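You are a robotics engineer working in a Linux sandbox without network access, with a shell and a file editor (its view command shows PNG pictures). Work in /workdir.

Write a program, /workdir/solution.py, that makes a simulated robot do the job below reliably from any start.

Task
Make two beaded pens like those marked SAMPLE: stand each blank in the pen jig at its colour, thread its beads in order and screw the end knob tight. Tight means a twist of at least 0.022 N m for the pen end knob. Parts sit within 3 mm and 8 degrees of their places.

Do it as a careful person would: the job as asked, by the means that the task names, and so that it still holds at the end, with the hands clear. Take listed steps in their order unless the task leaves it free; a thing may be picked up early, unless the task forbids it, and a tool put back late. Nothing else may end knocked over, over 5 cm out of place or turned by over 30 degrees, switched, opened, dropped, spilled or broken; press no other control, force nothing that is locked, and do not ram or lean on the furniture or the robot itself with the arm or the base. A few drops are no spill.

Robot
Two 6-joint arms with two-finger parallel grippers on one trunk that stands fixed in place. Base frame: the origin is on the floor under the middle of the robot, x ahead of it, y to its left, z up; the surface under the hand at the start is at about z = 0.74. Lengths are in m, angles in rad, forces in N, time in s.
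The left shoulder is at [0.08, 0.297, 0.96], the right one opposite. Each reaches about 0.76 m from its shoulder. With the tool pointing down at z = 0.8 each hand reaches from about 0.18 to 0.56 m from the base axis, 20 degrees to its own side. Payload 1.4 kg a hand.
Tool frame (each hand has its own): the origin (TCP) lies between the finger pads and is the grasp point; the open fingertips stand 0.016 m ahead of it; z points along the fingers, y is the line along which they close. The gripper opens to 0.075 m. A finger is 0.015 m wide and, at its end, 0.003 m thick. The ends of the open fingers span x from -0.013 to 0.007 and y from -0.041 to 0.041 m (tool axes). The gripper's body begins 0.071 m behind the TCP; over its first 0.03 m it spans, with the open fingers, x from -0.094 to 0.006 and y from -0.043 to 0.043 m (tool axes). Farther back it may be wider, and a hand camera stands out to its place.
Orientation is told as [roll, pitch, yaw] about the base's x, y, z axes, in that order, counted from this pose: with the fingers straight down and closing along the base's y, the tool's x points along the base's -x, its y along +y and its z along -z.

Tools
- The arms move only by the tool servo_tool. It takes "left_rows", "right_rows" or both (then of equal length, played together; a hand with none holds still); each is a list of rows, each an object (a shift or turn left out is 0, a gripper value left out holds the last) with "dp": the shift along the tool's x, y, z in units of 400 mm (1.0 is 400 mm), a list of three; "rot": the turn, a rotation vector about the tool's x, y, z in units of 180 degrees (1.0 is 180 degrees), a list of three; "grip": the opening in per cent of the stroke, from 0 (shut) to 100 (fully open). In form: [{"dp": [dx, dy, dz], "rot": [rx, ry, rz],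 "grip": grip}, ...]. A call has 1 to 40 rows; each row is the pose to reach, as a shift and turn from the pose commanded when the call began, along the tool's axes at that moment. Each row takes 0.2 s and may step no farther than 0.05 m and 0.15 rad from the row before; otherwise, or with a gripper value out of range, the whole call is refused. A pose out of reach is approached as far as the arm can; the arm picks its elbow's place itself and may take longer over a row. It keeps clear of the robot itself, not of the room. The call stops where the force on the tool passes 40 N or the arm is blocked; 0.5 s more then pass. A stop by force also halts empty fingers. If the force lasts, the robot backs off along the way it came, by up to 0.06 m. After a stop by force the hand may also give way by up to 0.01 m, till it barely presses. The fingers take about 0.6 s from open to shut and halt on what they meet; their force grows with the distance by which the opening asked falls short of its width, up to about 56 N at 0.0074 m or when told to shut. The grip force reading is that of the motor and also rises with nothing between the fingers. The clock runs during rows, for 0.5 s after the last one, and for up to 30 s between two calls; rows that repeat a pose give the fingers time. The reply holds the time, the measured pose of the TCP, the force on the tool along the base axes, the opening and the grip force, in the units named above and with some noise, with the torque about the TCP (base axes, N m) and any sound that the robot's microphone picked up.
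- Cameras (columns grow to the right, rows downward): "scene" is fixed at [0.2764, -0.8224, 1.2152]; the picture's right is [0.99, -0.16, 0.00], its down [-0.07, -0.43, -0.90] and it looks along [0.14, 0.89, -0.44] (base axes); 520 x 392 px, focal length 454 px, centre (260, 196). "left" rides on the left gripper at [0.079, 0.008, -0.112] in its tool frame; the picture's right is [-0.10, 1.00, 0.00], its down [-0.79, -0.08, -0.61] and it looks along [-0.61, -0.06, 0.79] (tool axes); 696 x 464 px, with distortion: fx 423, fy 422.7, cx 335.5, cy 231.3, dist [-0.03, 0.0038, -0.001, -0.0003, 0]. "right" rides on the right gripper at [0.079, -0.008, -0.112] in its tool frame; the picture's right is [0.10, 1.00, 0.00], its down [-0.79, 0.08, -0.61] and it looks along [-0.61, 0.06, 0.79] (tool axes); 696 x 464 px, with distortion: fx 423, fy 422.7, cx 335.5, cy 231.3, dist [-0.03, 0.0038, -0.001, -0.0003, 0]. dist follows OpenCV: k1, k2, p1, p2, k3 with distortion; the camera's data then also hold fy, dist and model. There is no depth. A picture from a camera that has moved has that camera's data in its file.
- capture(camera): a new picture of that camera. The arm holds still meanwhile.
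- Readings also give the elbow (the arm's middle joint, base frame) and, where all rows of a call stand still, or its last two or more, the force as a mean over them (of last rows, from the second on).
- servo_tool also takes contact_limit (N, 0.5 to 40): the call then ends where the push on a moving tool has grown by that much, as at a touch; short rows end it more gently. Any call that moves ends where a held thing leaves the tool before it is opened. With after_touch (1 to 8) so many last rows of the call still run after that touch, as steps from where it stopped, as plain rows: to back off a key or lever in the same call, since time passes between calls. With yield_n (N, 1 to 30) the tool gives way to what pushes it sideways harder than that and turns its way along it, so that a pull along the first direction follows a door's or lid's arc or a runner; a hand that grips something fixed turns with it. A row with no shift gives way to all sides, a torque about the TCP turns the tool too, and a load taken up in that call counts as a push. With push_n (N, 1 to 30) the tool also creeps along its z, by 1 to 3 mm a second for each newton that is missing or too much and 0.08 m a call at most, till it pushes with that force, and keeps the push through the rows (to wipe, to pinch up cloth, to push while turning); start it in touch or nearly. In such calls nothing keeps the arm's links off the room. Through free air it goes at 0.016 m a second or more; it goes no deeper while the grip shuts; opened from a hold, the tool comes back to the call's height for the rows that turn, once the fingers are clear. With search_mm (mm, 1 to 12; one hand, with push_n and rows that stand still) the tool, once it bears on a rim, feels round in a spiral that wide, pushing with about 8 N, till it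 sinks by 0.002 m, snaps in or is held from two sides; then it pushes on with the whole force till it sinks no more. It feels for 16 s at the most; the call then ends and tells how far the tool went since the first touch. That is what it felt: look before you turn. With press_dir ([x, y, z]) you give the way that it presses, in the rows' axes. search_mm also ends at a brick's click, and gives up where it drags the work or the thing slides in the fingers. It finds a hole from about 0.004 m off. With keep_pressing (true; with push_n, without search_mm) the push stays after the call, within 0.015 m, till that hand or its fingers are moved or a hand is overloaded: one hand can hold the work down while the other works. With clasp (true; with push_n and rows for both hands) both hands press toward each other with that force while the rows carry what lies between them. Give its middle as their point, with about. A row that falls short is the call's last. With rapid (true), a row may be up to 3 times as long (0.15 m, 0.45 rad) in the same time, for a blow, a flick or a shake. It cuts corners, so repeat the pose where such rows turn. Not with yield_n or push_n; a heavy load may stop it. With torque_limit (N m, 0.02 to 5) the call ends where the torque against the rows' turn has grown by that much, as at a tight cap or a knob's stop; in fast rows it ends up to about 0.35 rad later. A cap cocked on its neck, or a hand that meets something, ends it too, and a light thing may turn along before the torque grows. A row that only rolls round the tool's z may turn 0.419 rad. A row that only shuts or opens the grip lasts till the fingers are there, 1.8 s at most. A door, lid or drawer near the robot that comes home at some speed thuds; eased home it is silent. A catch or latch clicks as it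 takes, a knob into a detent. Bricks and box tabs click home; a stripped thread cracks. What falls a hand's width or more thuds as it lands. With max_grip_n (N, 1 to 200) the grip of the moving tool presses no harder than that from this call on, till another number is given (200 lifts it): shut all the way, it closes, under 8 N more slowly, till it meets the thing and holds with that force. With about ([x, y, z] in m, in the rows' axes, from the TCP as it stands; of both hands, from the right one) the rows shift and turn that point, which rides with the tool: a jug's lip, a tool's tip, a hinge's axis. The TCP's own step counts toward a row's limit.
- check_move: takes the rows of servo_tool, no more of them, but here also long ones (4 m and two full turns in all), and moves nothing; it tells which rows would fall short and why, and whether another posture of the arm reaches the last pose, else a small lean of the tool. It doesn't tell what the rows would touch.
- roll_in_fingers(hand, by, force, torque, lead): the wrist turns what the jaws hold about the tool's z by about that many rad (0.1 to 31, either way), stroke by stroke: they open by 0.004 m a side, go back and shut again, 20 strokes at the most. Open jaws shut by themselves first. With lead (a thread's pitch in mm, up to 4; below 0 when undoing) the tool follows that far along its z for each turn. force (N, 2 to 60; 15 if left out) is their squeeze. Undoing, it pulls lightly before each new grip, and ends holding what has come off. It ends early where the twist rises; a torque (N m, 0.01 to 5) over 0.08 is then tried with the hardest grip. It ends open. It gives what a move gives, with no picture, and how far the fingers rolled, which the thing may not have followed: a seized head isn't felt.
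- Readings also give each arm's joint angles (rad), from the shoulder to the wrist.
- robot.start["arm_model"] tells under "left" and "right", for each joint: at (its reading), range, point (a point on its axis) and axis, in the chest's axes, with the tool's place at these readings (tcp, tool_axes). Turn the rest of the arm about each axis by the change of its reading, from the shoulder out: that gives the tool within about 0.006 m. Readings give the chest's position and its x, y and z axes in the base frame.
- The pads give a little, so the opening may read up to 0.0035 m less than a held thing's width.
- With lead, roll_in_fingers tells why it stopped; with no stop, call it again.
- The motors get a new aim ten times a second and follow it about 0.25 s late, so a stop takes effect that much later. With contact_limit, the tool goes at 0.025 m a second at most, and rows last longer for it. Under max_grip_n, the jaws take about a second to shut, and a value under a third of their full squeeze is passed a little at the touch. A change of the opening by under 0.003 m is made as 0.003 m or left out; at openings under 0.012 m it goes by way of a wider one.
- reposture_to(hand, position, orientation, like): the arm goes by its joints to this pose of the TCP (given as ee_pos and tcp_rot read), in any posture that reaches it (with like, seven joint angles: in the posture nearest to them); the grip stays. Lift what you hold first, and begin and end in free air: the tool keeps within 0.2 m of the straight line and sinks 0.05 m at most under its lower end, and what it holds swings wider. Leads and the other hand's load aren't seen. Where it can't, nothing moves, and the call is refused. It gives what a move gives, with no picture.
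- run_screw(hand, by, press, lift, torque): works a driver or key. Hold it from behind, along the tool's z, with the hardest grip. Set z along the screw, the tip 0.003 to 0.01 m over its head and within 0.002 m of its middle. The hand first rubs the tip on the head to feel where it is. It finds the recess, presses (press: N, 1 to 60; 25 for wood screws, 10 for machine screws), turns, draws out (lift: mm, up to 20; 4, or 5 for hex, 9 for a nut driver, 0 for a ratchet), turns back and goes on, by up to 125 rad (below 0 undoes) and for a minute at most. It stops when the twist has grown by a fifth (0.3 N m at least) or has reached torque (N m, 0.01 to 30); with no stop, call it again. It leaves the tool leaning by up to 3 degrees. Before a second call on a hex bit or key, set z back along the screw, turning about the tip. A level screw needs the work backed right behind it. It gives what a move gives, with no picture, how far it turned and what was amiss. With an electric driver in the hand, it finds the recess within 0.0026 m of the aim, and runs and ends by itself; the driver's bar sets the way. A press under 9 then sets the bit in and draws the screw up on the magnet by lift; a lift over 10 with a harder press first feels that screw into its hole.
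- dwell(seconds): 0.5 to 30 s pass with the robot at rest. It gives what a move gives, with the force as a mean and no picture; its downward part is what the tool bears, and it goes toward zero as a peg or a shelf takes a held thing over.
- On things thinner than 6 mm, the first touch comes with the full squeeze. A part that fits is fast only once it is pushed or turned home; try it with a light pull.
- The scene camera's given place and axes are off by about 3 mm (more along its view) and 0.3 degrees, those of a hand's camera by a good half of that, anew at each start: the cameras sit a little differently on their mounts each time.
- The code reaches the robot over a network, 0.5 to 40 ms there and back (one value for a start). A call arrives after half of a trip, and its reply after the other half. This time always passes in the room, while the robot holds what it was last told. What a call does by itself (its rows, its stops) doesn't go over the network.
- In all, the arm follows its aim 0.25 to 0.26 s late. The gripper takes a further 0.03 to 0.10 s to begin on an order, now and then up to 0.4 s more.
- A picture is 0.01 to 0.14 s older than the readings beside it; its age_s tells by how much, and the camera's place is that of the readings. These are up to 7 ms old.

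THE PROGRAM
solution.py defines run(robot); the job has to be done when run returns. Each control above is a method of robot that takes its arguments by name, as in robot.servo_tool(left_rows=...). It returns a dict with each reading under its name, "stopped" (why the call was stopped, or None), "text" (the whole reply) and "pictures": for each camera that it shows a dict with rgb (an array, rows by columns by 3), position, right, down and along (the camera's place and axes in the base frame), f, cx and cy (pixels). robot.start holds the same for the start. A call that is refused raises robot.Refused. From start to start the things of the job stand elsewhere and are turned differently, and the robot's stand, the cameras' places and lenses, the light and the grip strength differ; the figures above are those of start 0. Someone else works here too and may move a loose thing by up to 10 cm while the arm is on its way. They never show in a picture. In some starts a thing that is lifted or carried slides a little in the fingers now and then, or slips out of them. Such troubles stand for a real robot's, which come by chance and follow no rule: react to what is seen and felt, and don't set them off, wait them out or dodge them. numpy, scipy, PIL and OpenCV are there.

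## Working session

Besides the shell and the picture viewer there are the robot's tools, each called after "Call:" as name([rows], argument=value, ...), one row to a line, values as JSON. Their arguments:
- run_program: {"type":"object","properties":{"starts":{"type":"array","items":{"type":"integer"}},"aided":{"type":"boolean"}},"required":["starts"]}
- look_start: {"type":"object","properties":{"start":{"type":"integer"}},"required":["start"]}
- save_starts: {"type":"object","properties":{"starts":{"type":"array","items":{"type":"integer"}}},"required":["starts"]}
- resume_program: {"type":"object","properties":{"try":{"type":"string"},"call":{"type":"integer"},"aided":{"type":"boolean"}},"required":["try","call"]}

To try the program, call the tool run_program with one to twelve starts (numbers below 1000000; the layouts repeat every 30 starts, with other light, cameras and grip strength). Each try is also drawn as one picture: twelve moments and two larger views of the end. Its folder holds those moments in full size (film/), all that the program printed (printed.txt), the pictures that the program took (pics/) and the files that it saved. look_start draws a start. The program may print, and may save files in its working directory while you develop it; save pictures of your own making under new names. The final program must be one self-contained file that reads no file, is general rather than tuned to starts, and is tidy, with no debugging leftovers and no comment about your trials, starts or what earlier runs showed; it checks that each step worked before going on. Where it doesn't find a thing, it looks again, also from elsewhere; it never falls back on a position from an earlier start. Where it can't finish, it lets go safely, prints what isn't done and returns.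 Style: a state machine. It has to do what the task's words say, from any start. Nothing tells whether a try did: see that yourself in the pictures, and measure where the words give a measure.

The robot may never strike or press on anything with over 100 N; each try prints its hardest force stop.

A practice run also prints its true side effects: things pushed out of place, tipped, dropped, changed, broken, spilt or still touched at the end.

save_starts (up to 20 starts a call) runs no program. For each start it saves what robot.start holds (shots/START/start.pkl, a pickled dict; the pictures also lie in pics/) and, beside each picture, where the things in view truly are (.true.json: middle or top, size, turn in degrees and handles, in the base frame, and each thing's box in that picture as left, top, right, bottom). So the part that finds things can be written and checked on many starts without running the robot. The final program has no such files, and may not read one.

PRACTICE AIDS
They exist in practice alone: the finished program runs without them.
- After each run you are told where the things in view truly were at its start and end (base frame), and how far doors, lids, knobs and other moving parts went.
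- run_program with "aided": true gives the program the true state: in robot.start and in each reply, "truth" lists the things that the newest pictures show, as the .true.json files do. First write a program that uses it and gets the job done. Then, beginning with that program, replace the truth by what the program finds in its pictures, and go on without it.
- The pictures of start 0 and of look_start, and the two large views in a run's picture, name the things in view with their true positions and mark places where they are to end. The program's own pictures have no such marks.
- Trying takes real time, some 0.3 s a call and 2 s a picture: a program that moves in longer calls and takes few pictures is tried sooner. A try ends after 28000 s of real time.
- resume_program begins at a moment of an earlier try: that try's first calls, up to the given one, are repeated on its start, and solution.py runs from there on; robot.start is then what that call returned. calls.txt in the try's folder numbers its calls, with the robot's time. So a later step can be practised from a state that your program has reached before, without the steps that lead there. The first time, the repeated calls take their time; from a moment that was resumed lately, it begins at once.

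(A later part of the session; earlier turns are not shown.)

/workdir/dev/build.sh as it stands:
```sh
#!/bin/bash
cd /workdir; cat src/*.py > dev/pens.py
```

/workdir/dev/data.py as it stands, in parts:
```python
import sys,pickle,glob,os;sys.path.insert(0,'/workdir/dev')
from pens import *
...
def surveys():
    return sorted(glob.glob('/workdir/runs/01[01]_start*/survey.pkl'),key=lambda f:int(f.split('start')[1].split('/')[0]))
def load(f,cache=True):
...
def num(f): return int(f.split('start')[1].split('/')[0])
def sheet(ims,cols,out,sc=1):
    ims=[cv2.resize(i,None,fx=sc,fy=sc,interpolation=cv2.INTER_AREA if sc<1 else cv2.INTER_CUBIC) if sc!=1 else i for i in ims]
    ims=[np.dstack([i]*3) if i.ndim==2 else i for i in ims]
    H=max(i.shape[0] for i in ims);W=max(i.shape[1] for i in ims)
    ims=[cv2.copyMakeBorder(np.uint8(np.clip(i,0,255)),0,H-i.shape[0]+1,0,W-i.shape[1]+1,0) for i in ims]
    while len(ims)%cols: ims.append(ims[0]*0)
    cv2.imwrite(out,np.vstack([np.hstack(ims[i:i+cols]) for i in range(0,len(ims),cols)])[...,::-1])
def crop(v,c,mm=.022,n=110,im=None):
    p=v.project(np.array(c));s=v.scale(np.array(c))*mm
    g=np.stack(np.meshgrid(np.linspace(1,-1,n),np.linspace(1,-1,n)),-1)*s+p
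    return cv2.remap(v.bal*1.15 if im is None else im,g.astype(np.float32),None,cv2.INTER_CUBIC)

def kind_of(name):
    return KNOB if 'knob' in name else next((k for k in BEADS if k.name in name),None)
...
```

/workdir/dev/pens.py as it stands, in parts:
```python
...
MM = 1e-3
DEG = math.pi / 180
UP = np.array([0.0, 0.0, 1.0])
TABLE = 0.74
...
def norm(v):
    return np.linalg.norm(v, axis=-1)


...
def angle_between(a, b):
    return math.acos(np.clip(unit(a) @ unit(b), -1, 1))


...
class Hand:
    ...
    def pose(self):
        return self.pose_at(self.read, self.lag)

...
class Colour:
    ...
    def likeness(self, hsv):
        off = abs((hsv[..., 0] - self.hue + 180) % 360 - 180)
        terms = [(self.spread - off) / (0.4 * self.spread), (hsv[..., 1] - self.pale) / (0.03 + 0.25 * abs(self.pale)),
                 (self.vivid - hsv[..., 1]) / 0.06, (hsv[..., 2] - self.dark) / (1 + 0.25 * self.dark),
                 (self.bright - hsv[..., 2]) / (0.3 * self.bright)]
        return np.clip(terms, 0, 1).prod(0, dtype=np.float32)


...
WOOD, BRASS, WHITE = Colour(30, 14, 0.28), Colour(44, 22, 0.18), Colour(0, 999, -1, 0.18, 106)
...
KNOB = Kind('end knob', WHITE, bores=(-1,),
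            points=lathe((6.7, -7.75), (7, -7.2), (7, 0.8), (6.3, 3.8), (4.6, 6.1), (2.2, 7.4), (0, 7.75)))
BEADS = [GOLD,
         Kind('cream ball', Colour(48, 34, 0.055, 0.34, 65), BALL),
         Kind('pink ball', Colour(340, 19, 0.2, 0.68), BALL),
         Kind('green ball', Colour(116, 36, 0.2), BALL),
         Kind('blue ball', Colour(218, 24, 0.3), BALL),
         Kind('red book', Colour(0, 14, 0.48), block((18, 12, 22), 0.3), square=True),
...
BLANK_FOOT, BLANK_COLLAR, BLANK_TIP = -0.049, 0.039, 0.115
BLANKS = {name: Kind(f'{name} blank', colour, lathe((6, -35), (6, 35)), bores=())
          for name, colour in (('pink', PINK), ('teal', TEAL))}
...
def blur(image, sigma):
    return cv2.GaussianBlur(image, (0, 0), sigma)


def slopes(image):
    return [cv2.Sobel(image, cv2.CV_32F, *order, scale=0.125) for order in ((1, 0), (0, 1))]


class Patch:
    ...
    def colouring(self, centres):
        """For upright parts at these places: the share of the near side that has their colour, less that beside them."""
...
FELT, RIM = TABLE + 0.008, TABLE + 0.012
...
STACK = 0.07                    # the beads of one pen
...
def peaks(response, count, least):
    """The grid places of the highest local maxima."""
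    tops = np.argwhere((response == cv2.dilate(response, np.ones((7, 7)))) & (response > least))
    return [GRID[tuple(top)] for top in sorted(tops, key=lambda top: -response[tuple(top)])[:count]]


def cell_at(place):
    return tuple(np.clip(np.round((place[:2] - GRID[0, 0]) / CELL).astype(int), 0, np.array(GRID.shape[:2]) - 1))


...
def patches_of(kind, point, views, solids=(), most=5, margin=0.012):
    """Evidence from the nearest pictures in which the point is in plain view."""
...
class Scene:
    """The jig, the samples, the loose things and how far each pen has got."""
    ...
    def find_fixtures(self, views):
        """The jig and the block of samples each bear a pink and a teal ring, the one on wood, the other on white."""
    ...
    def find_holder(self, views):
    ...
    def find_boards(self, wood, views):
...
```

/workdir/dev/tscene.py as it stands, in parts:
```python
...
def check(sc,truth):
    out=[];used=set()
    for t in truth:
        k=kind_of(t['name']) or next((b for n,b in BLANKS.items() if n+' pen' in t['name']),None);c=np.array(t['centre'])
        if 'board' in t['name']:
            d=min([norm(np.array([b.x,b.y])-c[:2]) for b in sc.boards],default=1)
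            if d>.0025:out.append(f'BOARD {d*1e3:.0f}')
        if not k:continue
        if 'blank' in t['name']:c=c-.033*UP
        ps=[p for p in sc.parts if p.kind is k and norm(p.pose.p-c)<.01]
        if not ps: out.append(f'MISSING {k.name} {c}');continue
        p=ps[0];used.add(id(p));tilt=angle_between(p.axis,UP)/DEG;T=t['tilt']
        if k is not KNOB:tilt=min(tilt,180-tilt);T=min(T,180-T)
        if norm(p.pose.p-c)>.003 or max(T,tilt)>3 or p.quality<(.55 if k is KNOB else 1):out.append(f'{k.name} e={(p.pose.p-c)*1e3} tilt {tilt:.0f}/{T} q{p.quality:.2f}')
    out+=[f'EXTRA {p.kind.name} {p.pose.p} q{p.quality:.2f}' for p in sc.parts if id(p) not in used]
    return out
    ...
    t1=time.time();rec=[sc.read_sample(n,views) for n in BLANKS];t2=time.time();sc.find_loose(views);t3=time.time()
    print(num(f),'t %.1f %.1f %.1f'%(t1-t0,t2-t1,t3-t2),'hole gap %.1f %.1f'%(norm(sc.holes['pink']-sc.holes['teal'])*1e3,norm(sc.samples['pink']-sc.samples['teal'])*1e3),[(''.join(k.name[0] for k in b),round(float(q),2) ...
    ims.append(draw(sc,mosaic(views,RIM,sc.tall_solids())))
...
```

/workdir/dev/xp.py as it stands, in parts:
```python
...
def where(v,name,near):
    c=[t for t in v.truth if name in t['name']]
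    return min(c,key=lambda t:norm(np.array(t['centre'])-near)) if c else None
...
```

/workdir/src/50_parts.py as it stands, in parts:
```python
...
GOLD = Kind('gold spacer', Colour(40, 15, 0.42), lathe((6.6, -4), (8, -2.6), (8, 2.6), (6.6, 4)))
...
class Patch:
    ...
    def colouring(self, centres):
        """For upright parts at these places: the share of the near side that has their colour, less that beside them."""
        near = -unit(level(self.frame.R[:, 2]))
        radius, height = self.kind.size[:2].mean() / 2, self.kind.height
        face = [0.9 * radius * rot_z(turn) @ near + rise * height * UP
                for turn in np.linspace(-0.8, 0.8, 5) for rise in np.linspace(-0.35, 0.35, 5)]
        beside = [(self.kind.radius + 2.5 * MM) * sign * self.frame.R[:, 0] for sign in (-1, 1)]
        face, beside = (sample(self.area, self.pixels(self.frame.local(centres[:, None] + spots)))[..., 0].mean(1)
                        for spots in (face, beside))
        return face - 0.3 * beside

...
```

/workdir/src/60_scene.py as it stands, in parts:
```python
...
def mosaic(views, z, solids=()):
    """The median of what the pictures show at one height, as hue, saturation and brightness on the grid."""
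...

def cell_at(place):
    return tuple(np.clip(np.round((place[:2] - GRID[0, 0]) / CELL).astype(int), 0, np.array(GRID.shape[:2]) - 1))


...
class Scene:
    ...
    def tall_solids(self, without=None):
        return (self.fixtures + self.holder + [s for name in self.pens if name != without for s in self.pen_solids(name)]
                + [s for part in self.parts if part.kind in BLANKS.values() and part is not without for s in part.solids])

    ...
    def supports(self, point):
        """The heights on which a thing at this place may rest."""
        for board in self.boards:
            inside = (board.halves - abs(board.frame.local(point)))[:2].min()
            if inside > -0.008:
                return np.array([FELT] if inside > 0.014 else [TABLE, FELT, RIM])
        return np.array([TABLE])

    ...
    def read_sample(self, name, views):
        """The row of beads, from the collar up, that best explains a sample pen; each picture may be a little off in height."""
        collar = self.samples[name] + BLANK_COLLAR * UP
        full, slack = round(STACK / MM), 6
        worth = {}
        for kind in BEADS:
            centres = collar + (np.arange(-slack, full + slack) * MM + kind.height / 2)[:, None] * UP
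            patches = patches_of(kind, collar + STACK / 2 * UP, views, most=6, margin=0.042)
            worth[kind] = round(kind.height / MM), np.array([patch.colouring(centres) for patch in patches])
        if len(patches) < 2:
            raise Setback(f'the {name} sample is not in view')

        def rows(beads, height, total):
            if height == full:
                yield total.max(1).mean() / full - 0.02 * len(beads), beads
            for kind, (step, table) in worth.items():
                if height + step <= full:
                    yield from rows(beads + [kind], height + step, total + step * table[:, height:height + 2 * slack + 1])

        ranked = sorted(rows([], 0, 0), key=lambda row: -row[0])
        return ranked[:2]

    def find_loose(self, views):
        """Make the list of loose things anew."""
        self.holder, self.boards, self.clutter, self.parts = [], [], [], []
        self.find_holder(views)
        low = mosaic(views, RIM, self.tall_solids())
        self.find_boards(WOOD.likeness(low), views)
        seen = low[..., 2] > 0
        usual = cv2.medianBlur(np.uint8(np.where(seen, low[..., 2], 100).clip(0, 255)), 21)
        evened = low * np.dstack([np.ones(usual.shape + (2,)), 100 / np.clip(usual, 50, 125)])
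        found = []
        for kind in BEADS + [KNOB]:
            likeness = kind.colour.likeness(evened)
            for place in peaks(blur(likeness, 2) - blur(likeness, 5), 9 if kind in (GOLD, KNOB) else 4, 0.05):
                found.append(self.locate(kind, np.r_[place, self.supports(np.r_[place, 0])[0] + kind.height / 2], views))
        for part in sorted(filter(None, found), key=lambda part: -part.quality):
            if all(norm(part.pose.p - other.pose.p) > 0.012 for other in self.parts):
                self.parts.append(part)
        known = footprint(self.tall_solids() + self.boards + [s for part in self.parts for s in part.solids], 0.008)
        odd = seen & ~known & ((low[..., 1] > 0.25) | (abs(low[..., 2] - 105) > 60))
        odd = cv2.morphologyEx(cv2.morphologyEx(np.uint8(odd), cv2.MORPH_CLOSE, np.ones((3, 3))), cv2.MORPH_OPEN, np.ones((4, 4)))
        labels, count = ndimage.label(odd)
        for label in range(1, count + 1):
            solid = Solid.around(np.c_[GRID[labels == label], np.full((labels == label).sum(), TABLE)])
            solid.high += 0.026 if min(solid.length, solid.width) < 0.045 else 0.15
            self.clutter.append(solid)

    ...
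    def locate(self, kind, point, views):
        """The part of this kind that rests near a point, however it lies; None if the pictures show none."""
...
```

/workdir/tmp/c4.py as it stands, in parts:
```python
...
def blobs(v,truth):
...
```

```bash
cd /workdir; cat > tmp/t4.py <<'E'
import sys;sys.path.insert(0,'/workdir/dev')
from data import *
W=[]
for f in surveys():
    hands,views,truth=load(f);sc=Scene();sc.find_fixtures(views)
    for name in BLANKS:
        collar=sc.samples[name]+BLANK_COLLAR*UP;w={}
        for kind in BEADS:
            centres = collar + (np.arange(-6,76) * MM + kind.height / 2)[:, None] * UP
            w[kind.name]=round(kind.height/MM),np.array([p.colouring(centres) for p in patches_of(kind, collar + STACK / 2 * UP, views, most=6, margin=0.042)])
        W.append((name,w))
pickle.dump(W,open('tmp/W.pkl','wb'))
E
python tmp/t4.py; cat > tmp/t5.py <<'E'
import sys;sys.path.insert(0,'/workdir/dev')
from data import *
W=pickle.load(open('tmp/W.pkl','rb'));T={'pink':'crgoregopi','teal':'puyewhgogr'}
for tag,g,pen in(('lin',lambda h,t:h*t-1.4,0),('pen',lambda h,t:h*t-1.4,.15),('sq',lambda h,t:h*t+4*np.log(np.clip(t,.05,.6)/.6),.1),('sq2',lambda h,t:h*t+8*np.log(np.clip(t,.05,.6)/.6),.15)):
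    out=[]
    for name,w in W:
        w={k:(h,g(h,t)) for k,(h,t) in w.items()}
        def rows(b,H,tot):
            if H==70: yield (tot-pen*np.arange(-6,7)**2).max(1).mean()/70,b
            for k,(h,t) in w.items():
                if H+h<=70: yield from rows(b+k[:2],H+h,tot+t[:,H:H+13])
        r=dict((b,q) for q,b in rows('',0,0));q=r.pop(T[name]);b=max(r,key=r.get);out.append((round(float(q-r[b]),2),round(float(q),2),b))
    print(tag,sorted(out)[:5])
for name,w in W[1::8]:
    H=6
    for k in['purple cube','yellow daisy','white barrel','gold spacer','green ball']:
        print(k[:4],w[k][1][:,H-5:H+6].max(1),end=' ');H+=w[k][0]
    print()
E
python tmp/t5.py
cat > tmp/t6.py <<'E'
import sys;sys.path.insert(0,'/workdir/dev')
from data import *
M=pickle.load(open('tmp/mos.pkl','rb'))
def hess(l,s):
    b=blur(l,s);gx,gy=slopes(b);xx,xy=slopes(gx);_,yy=slopes(gy)
    return (-(xx+yy)/2-np.hypot((xx-yy)/2,xy))*s*s*4
for z in(.746,.752,.758,.764):
  for tag,fn in(('dog',lambda l:blur(l,2)-blur(l,5)),('hess',lambda l:hess(l,2.6))):
    R={}
    for n,(sc,truth,ms) in M.items():
        low=ms[z];seen=low[...,2]>0
        usual=cv2.medianBlur(np.uint8(np.where(seen,low[...,2],100).clip(0,255)),21);ev=low*np.dstack([np.ones(usual.shape+(2,)),100/np.clip(usual,50,125)])
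        for kind in BEADS+[KNOB]:
            r=fn(kind.colour.likeness(ev));pk=np.array(peaks(r,200,.01)).reshape(-1,2)
            for t in truth:
                if kind_of(t['name']) is kind:
                    d=norm(pk-t['centre'][:2]);i=np.flatnonzero(d<.009);R.setdefault(kind.name[:4],[]).append((int(i[0]),round(float(r[cell_at(pk[i[0]])]),2)) if len(i) else (999,0))
    print(z,tag,{k:[x[0] for x in sorted(v)[-3:]]+[min(x[1] for x in v)] for k,v in R.items()})
E
python tmp/t6.py
```

```text
lin [(0.02, 0.56, 'pugoyewhgr'), (0.03, 0.59, 'pugoyewhgr'), (0.04, 0.58, 'pugoyewhgr'), (0.04, 0.58, 'pugoyewhgr'), (0.04, 0.62, 'pugowhyegr')]
pen [(0.0, 0.52, 'pugoyewhgr'), (0.0, 0.52, 'pugoyewhgr'), (0.01, 0.46, 'pugoyewhgr'), (0.01, 0.51, 'pugoyewhgr'), (0.01, 0.57, 'pugoyewhgr')]
sq [(0.01, 0.58, 'pugoyewhgr'), (0.01, 0.61, 'pugoyewhgr'), (0.02, 0.6, 'pugoyewhgr'), (0.02, 0.65, 'pugoyewhgr'), (0.03, 0.54, 'pugoyewhgr')]
sq2 [(-0.02, 0.56, 'pugoyewhgr'), (-0.0, 0.52, 'pugoyewhgr'), (0.01, 0.55, 'pugoyewhgr'), (0.01, 0.61, 'pugoyewhgr'), (0.02, 0.52, 'pugoyewhgr')]
purp [0.75 0.83 0.83 0.9  0.76 0.75] yell [0.99 1.   0.99 0.99 0.86 0.93] whit [0.67 0.73 0.69 0.16 0.42 0.48] gold [0.89 0.78 0.88 0.8  0.45 0.74] gree [0.95 0.65 0.96 0.92 0.33 0.69] 
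purp [0.43 0.68 0.8  0.89 0.77 0.81] yell [1.   0.99 1.   0.99 0.83 0.88] whit [0.79 0.73 0.78 0.01 0.56 0.14] gold [0.92 0.87 0.91 0.78 0.63 0.65] gree [0.97 0.94 0.96 0.92 0.21 0.8 ] 
purp [0.74 0.83 0.   0.76 0.66] yell [0.85 0.9  0.   0.78 0.81] whit [0.69 0.73 0.53 0.41 0.68] gold [0.64 0.72 0.56 0.47 0.47] gree [0.73 0.8  0.01 0.67 0.78] 
0.746 dog {'gold': [8, 10, 13, 0.12], 'crea': [0, 1, 15, 0.26], 'pink': [0, 0, 0, 0.52], 'gree': [0, 0, 0, 0.41], 'blue': [0, 0, 0, 0.48], 'red ': [0, 0, 0, 0.5], 'purp': [0, 0, 0, 0.48], 'oran': [0, 0, 0, 0.48], 'yell': [3, 6, 13, 0.06], 'whit': [2, 3, 999, 0], 'end ': [999, 999, 999, 0]}
0.746 hess {'gold': [7, 9, 11, 0.25], 'crea': [2, 14, 999, 0], 'pink': [0, 0, 0, 0.87], 'gree': [0, 0, 0, 0.75], 'blue': [0, 0, 0, 0.92], 'red ': [0, 0, 0, 0.63], 'purp': [0, 0, 0, 0.75], 'oran': [0, 0, 0, 0.81], 'yell': [3, 6, 999, 0], 'whit': [1, 2, 3, 0.66], 'end ': [999, 999, 999, 0]}
0.752 dog {'gold': [999, 999, 999, 0], 'crea': [7, 999, 999, 0], 'pink': [0, 0, 0, 0.44], 'gree': [0, 0, 0, 0.53], 'blue': [0, 0, 0, 0.55], 'red ': [0, 0, 999, 0], 'purp': [0, 0, 0, 0.52], 'oran': [0, 0, 0, 0.36], 'yell': [13, 999, 999, 0], 'whit': [0, 1, 1, 0.53], 'end ': [10, 17, 17, 0.14]}
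0.752 hess {'gold': [999, 999, 999, 0], 'crea': [999, 999, 999, 0], 'pink': [0, 0, 0, 0.75], 'gree': [0, 0, 0, 0.77], 'blue': [0, 0, 0, 0.94], 'red ': [0, 0, 999, 0], 'purp': [0, 0, 0, 0.81], 'oran': [0, 0, 0, 0.7], 'yell': [999, 999, 999, 0], 'whit': [1, 2, 2, 0.82], 'end ': [6, 7, 9, 0.31]}
0.758 dog {'gold': [999, 999, 999, 0], 'crea': [999, 999, 999, 0], 'pink': [0, 1, 999, 0], 'gree': [999, 999, 999, 0], 'blue': [0, 0, 0, 0.55], 'red ': [0, 0, 2, 0.02], 'purp': [0, 0, 0, 0.45], 'oran': [0, 0, 0, 0.26], 'yell': [999, 999, 999, 0], 'whit': [0, 1, 1, 0.52], 'end ': [4, 5, 999, 0]}
0.758 hess {'gold': [999, 999, 999, 0], 'crea': [999, 999, 999, 0], 'pink': [0, 0, 999, 0], 'gree': [999, 999, 999, 0], 'blue': [0, 0, 0, 0.96], 'red ': [0, 0, 2, 0.05], 'purp': [0, 0, 0, 0.76], 'oran': [0, 0, 999, 0], 'yell': [999, 999, 999, 0], 'whit': [2, 2, 2, 0.82], 'end ': [3, 3, 999, 0]}
0.764 dog {'gold': [999, 999, 999, 0], 'crea': [999, 999, 999, 0], 'pink': [999, 999, 999, 0], 'gree': [999, 999, 999, 0], 'blue': [0, 0, 0, 0.54], 'red ': [0, 1, 999, 0], 'purp': [999, 999, 999, 0], 'oran': [999, 999, 999, 0], 'yell': [999, 999, 999, 0], 'whit': [3, 4, 999, 0], 'end ': [999, 999, 999, 0]}
0.764 hess {'gold': [999, 999, 999, 0], 'crea': [999, 999, 999, 0], 'pink': [999, 999, 999, 0], 'gree': [999, 999, 999, 0], 'blue': [0, 0, 0, 0.94], 'red ': [0, 999, 999, 0], 'purp': [999, 999, 999, 0], 'oran': [999, 999, 999, 0], 'yell': [999, 999, 999, 0], 'whit': [3, 8, 999, 0], 'end ': [999, 999, 999, 0]}
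```

```bash
cd /workdir; cat > tmp/t7.py <<'E'
import sys;sys.path.insert(0,'/workdir/dev')
from data import *
ims=[]
for r in('014','015','016','018'):
    V=pickle.load(open(f'runs/{r}_start0/views.pkl','rb'))
    print(r,len(V),' '.join(sorted({v.tag for v in V})))
    for v in V:
        v.gain=np.ones(3);v.bal=v.rgb.astype(np.float32)
    own=[v for v in V if v.tag in('hover','own')];side=[v for v in V if v.tag=='side']
    for v in own[::max(1,len(own)//5)][:5]+side[::max(1,len(side)//6)][:6]:
        ims.append(crop(v,[.497,-.005,.908],.028,250))
sheet(ims,6,'tmp/a.png')
E
rm -f tmp/a.png; python tmp/t7.py
```

```text
014 33 above at left lifted near own side
015 35 above at down end hover lifted near own
016 34 above at down hover lifted near own side
018 50 above at back deep down half hover lifted mark near open own shut start turn
```

View /workdir/tmp/a.png

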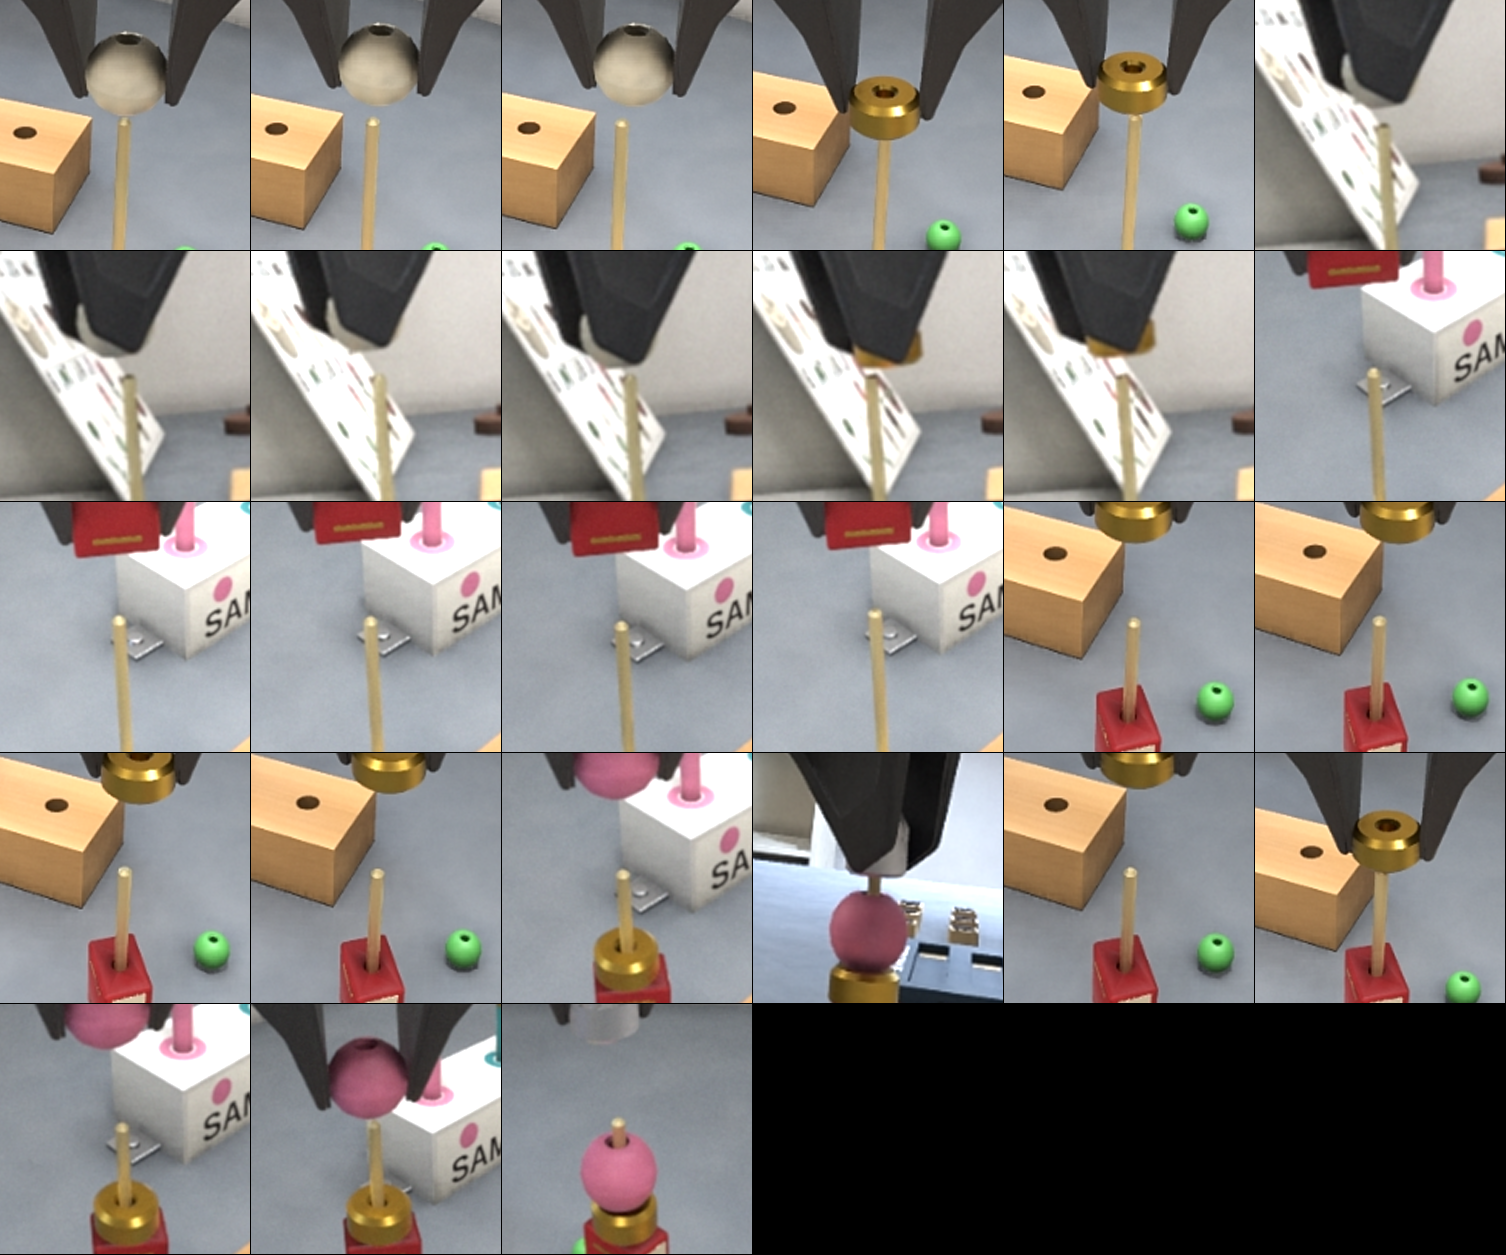

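```bash
cd /workdir; python - <<'E'
p='src/50_parts.py';s=open(p).read()
s=s.replace("beside = [(self.kind.radius + 2.5 * MM) * sign","beside = [(self.kind.radius + 1.2 * MM) * sign").replace("return face - 0.3 * beside","return face - 0.5 * beside")
open(p,'w').write(s)
p='src/60_scene.py';s=open(p).read()
s=s.replace('''def cell_at(''','''def blobs(image, sigma=2.6):
    """High at bright spots, but not along bright lines."""
    across, down = slopes(blur(image, sigma))
    (xx, xy), (_, yy) = slopes(across), slopes(down)
    return -4 * sigma ** 2 * ((xx + yy) / 2 + np.hypot((xx - yy) / 2, xy))


def evened(hsv):
    """A mosaic with the shading of the table taken out."""
    usual = cv2.medianBlur(np.uint8(np.where(hsv[..., 2] > 0, hsv[..., 2], 100).clip(0, 255)), 21)
    return hsv * np.dstack([np.ones(usual.shape + (2,)), 100 / np.clip(usual, 50, 125)])


def cell_at(''')
a=s.index("        seen = low[..., 2] > 0\n");b=s.index("        for part in sorted(filter(None, found)")
s=s[:a]+'''        layers = [evened(layer) for layer in (low, mosaic(views, TABLE + 0.006, self.tall_solids()))]
        found = []
        for kind in BEADS + [KNOB]:
            response = np.max([blobs(kind.colour.likeness(layer)) for layer in layers], 0)
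            for place in peaks(response, 18 if kind in (GOLD, KNOB) else 10, 0.18):
                found.append(self.locate(kind, np.r_[place, self.supports(np.r_[place, 0])[0] + kind.height / 2], views))
'''+s[b:]
s=s.replace("odd = seen & ~known","odd = (low[..., 2] > 0) & ~known")
s=s.replace("ranked = sorted(rows([], 0, 0), key=lambda row: -row[0])\n        return ranked[:2]","ranked = sorted(rows([], 0, 0), key=lambda row: -row[0])\n        return ranked[:2]")
open(p,'w').write(s)
p='dev/tscene.py';s=open(p).read()
s=s.replace("[(''.join(k.name[0] for k in b),round(float(q),2)) for b,q in rec]","[(''.join(k.name[0] for k in r[0][1]),round(float(r[0][0]-r[1][0]),2)) for r in rec]")
s=s.replace("    out+=[f'EXTRA {p.kind.name} {p.pose.p} q{p.quality:.2f}' for p in sc.parts if id(p) not in used]","    out+=[f'X {p.kind.name[:4]} {p.pose.p[:2]} q{p.quality:.2f}' for p in sc.parts if id(p) not in used and (p.quality>.9 or p.pose.p[1]<.33)]")
s=s.replace("if norm(p.pose.p-c)>.003 or","if norm(p.pose.p-c)>.004 or").replace("if d>.0025","if d>.004").replace("f'{k.name} e=","f'{k.name[:5]} e=")
open(p,'w').write(s)
E
sh dev/build.sh; (python dev/tscene.py 0 1 2 5 8 10 > tmp/o1.txt &  python dev/tscene.py 11 16 17 18 22 28 > tmp/o2.txt; wait); cut -c1-600 tmp/o1.txt tmp/o2.txt
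```

```text
0 t 2.5 2.4 25.3 hole gap 70.8 70.3 [('cgrgp', 0.09), ('pywgg', 0.03)] 2 []
1 t 2.1 2.3 24.2 hole gap 70.1 70.6 [('cgrgp', 0.15), ('pywgg', 0.05)] 2 ['cream e=[-0.27  0.39  0.07] tilt 35/38 q1.97', 'white e=[1.05 1.36 0.79] tilt 18/0 q1.46', 'X end  [ 0.49 -0.01] q0.55']
2 t 2.1 2.3 23.7 hole gap 70.3 70.6 [('cgrgp', 0.13), ('pywgg', 0.07)] 2 ['purpl e=[-1.46  2.11 -0.55] tilt 42/40 q1.51', 'X end  [ 0.64 -0.34] q0.66']
5 t 1.6 2.4 24.7 hole gap 70.3 69.8 [('cgrgp', 0.12), ('pywgg', 0.06)] 1 ['MISSING cream ball [ 0.51 -0.32  0.76]', 'red b e=[-0.17  0.71  0.82] tilt 86/90 q1.04', 'MISSING yellow daisy [ 0.65 -0.38  0.74]', 'MISSING white barrel [ 0.34 -0.26  0.75]', 'orang e=[ 2.51  0.34 -4.93] tilt 0/0 q1.22', 'BOARD 447', 'X crea [ 0.65 -0.38] q1.36', 'X end  [ 0.34 -0.26] q1.08', 'X whit [ 0.51 -0.32] q0.77']
8 t 1.6 2.2 25.0 hole gap 69.5 71.1 [('cgrgp', 0.13), ('pywgg', 0.06)] 2 ['cream e=[-0.65 -1.47 -1.93] tilt 54/59 q1.45', 'X whit [ 0.64 -0.34] q0.91', 'X gold [0.51 0.28] q0.75']
10 t 2.8 2.5 23.5 hole gap 70.2 69.7 [('cgrgp', 0.13), ('pywgg', 0.06)] 2 ['end k e=[-1.96  0.12  0.89] tilt 89/90 q0.97']
11 t 3.0 2.4 24.6 hole gap 70.9 70.1 [('cgrgp', 0.12), ('pywgg', 0.03)] 2 ['cream e=[-1.18  0.04 -1.46] tilt 79/80 q1.64', 'red b e=[-1.3   0.04  0.84] tilt 88/90 q1.34', 'end k e=[-0.61  0.85  1.02] tilt 19/0 q0.78', 'X end  [ 0.71 -0.26] q1.26', 'X gold [0.58 0.39] q0.90', 'X end  [ 0.64 -0.13] q0.50']
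16 t 2.3 2.3 22.9 hole gap 70.4 69.8 [('cgrgp', 0.14), ('pywgg', 0.06)] 2 ['MISSING white barrel [ 0.58 -0.08  0.75]', 'gold  e=[-0.01 -0.05  0.83] tilt 56/58 q1.33', 'X end  [ 0.58 -0.08] q1.25']
17 t 1.4 2.0 22.9 hole gap 69.4 68.2 [('cgrgp', 0.13), ('pywgg', 0.05)] 2 ['MISSING cream ball [ 0.6  -0.41  0.75]', 'purpl e=[-0.72 -1.46 -0.12] tilt 90/90 q1.53', 'white e=[-1.82 -2.01  2.95] tilt 0/0 q1.61', 'X end  [ 0.6  -0.41] q1.16', 'X gold [0.57 0.29] q0.77', 'X yell [0.59 0.29] q0.76', 'X end  [0.7  0.32] q0.51']
18 t 1.7 2.4 24.7 hole gap 69.9 70.6 [('cgrgp', 0.13), ('pywgg', 0.06)] 2 ['gold  e=[-3.55  1.27 -1.13] tilt 19/29 q1.32', 'white e=[-4.49  1.07  2.04] tilt 82/85 q1.10', 'gold  e=[-1.95  0.09  3.37] tilt 27/0 q1.27', 'end k e=[-3.87  1.25 -1.12] tilt 0/0 q0.70', 'end k e=[-1.47  0.69  2.03] tilt 15/0 q0.95', 'X end  [ 0.64 -0.34] q0.73']
22 t 1.7 2.4 24.5 hole gap 69.9 70.3 [('cgrgp', 0.11), ('pywgg', 0.03)] 2 ['end k e=[0.43 0.86 2.21] tilt 35/90 q1.05', 'X gold [0.51 0.28] q0.71']
28 t 1.5 2.0 24.5 hole gap 69.8 70.5 [('cgrgp', 0.12), ('pywgg', 0.04)] 2 ['MISSING cream ball [ 0.43 -0.35  0.76]', 'MISSING white barrel [ 0.51 -0.28  0.75]', 'end k e=[0.56 0.54 1.89] tilt 30/90 q0.99', 'X end  [ 0.51 -0.28] q1.66', 'X end  [ 0.43 -0.35] q1.35', 'X gold [0.57 0.35] q0.93', 'X end  [0.7  0.32] q0.61']
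```

```bash
cd /workdir; cat > tmp/t8.py <<'E'
import sys;sys.path.insert(0,'/workdir/dev')
from data import *
cases={5:['cream','daisy','white'],16:['white'],17:['cream'],28:['cream','white','knob'],22:['knob']}
ims=[]
for f in surveys():
    if num(f) not in cases:continue
    hands,views,truth=load(f);sc=Scene();sc.find_fixtures(views);sc.find_holder(views);sc.find_boards(WOOD.likeness(mosaic(views,RIM,sc.tall_solids())),views)
    for nm in cases[num(f)]:
        t=max([t for t in truth if nm in t['name'] and kind_of(t['name'])],key=lambda t:t['tilt']);c=np.array(t['centre']);k=kind_of(t['name'])
        r={kk.name[:5]:(lambda p:p and (round(float(p.quality),2),round(angle_between(p.axis,UP)/DEG)))(sc.locate(kk,c,views)) for kk in BEADS+[KNOB] if kk.name[:4] in('crea','whit','end ','yell')}
        print(num(f),nm,t['tilt'],r)
        ps=patches_of(k,c,views,sc.tall_solids());ims+=[cv2.resize(np.uint8(np.clip(p.rgb*.95,0,255)),(150,150),interpolation=cv2.INTER_CUBIC) for p in ps]
        while len(ims)%5:ims.append(ims[0]*0)
sheet(ims,10,'tmp/a.png')
E
rm -f tmp/a.png; python tmp/t8.py
```

```text
5 cream 0 {'cream': None, 'yello': None, 'white': (0.79, 16), 'end k': None}
5 daisy 0 {'cream': (0.8, 35), 'yello': (1.03, 0), 'white': None, 'end k': None}
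5 white 0 {'cream': None, 'yello': None, 'white': (1.0, 0), 'end k': (1.09, 168)}
16 white 0 {'cream': None, 'yello': None, 'white': (1.14, 27), 'end k': (1.25, 174)}
17 cream 0 {'cream': (0.92, 0), 'yello': None, 'white': (0.92, 136), 'end k': (1.16, 70)}
22 knob 90 {'cream': None, 'yello': None, 'white': None, 'end k': (1.04, 33)}
28 cream 0 {'cream': (1.02, 0), 'yello': None, 'white': (1.09, 162), 'end k': (1.35, 157)}
28 white 0 {'cream': None, 'yello': None, 'white': (1.56, 13), 'end k': (1.66, 172)}
28 knob 90 {'cream': None, 'yello': None, 'white': None, 'end k': (1.02, 45)}
```

View /workdir/tmp/a.png

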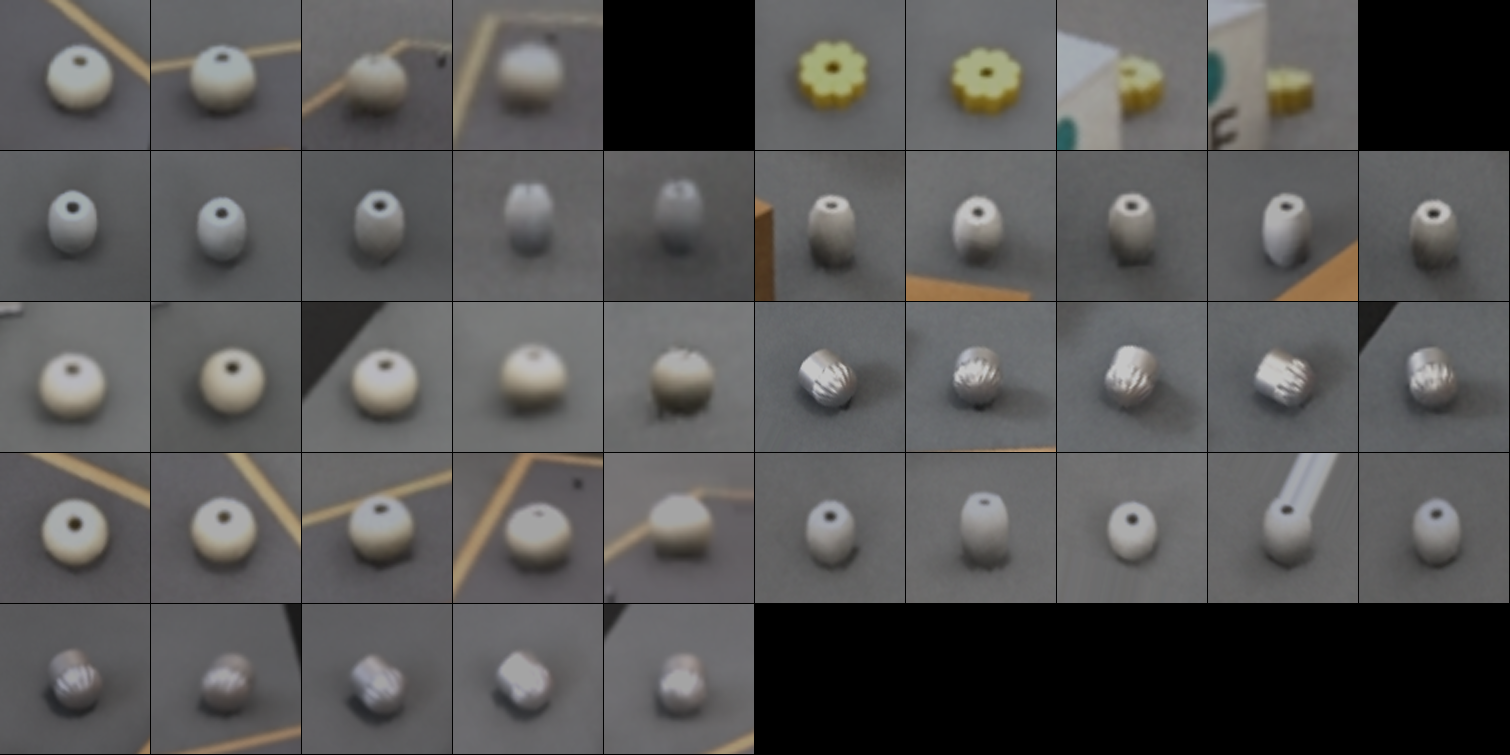

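```bash
cd /workdir; cat > tmp/t8.py <<'E'
import sys;sys.path.insert(0,'/workdir/dev')
from data import *
ims=[]
def show(p):
    L=p.area[...,2];s=.6*MM/p.step;g=blur(abs(L-blur(L,s)),1.5*s)
    return np.vstack([cv2.resize(np.uint8(np.clip(p.rgb*1.1,0,255)),(130,130),interpolation=cv2.INTER_CUBIC),np.dstack([cv2.resize(np.uint8(np.clip(g*8000,0,255)),(130,130))]*3)])
for f in surveys():
    if num(f) not in(0,5,10,18,28):continue
    hands,views,truth=load(f)
    for t in truth:
        if kind_of(t['name']) is KNOB or 'white' in t['name']:
            ims+=[show(p) for p in patches_of(KNOB,np.array(t['centre']),views,most=3,margin=.003)]
V=pickle.load(open('runs/018_start0/views.pkl','rb'))
for v in V:
    v.gain=np.ones(3)*.75
    t=[t for t in v.truth if 'knob' in t['name'] and t['centre'][1]>-.1]
    if t and v.name=='left' and v.tag in('near','at','above','hover','open') and len(ims)<60: ims+=[show(p) for p in patches_of(KNOB,np.array(t[0]['centre']),[v],margin=.003)]
sheet(ims,12,'tmp/a.png')
E
rm -f tmp/a.png; python tmp/t8.py
```

```text
(no output)
```

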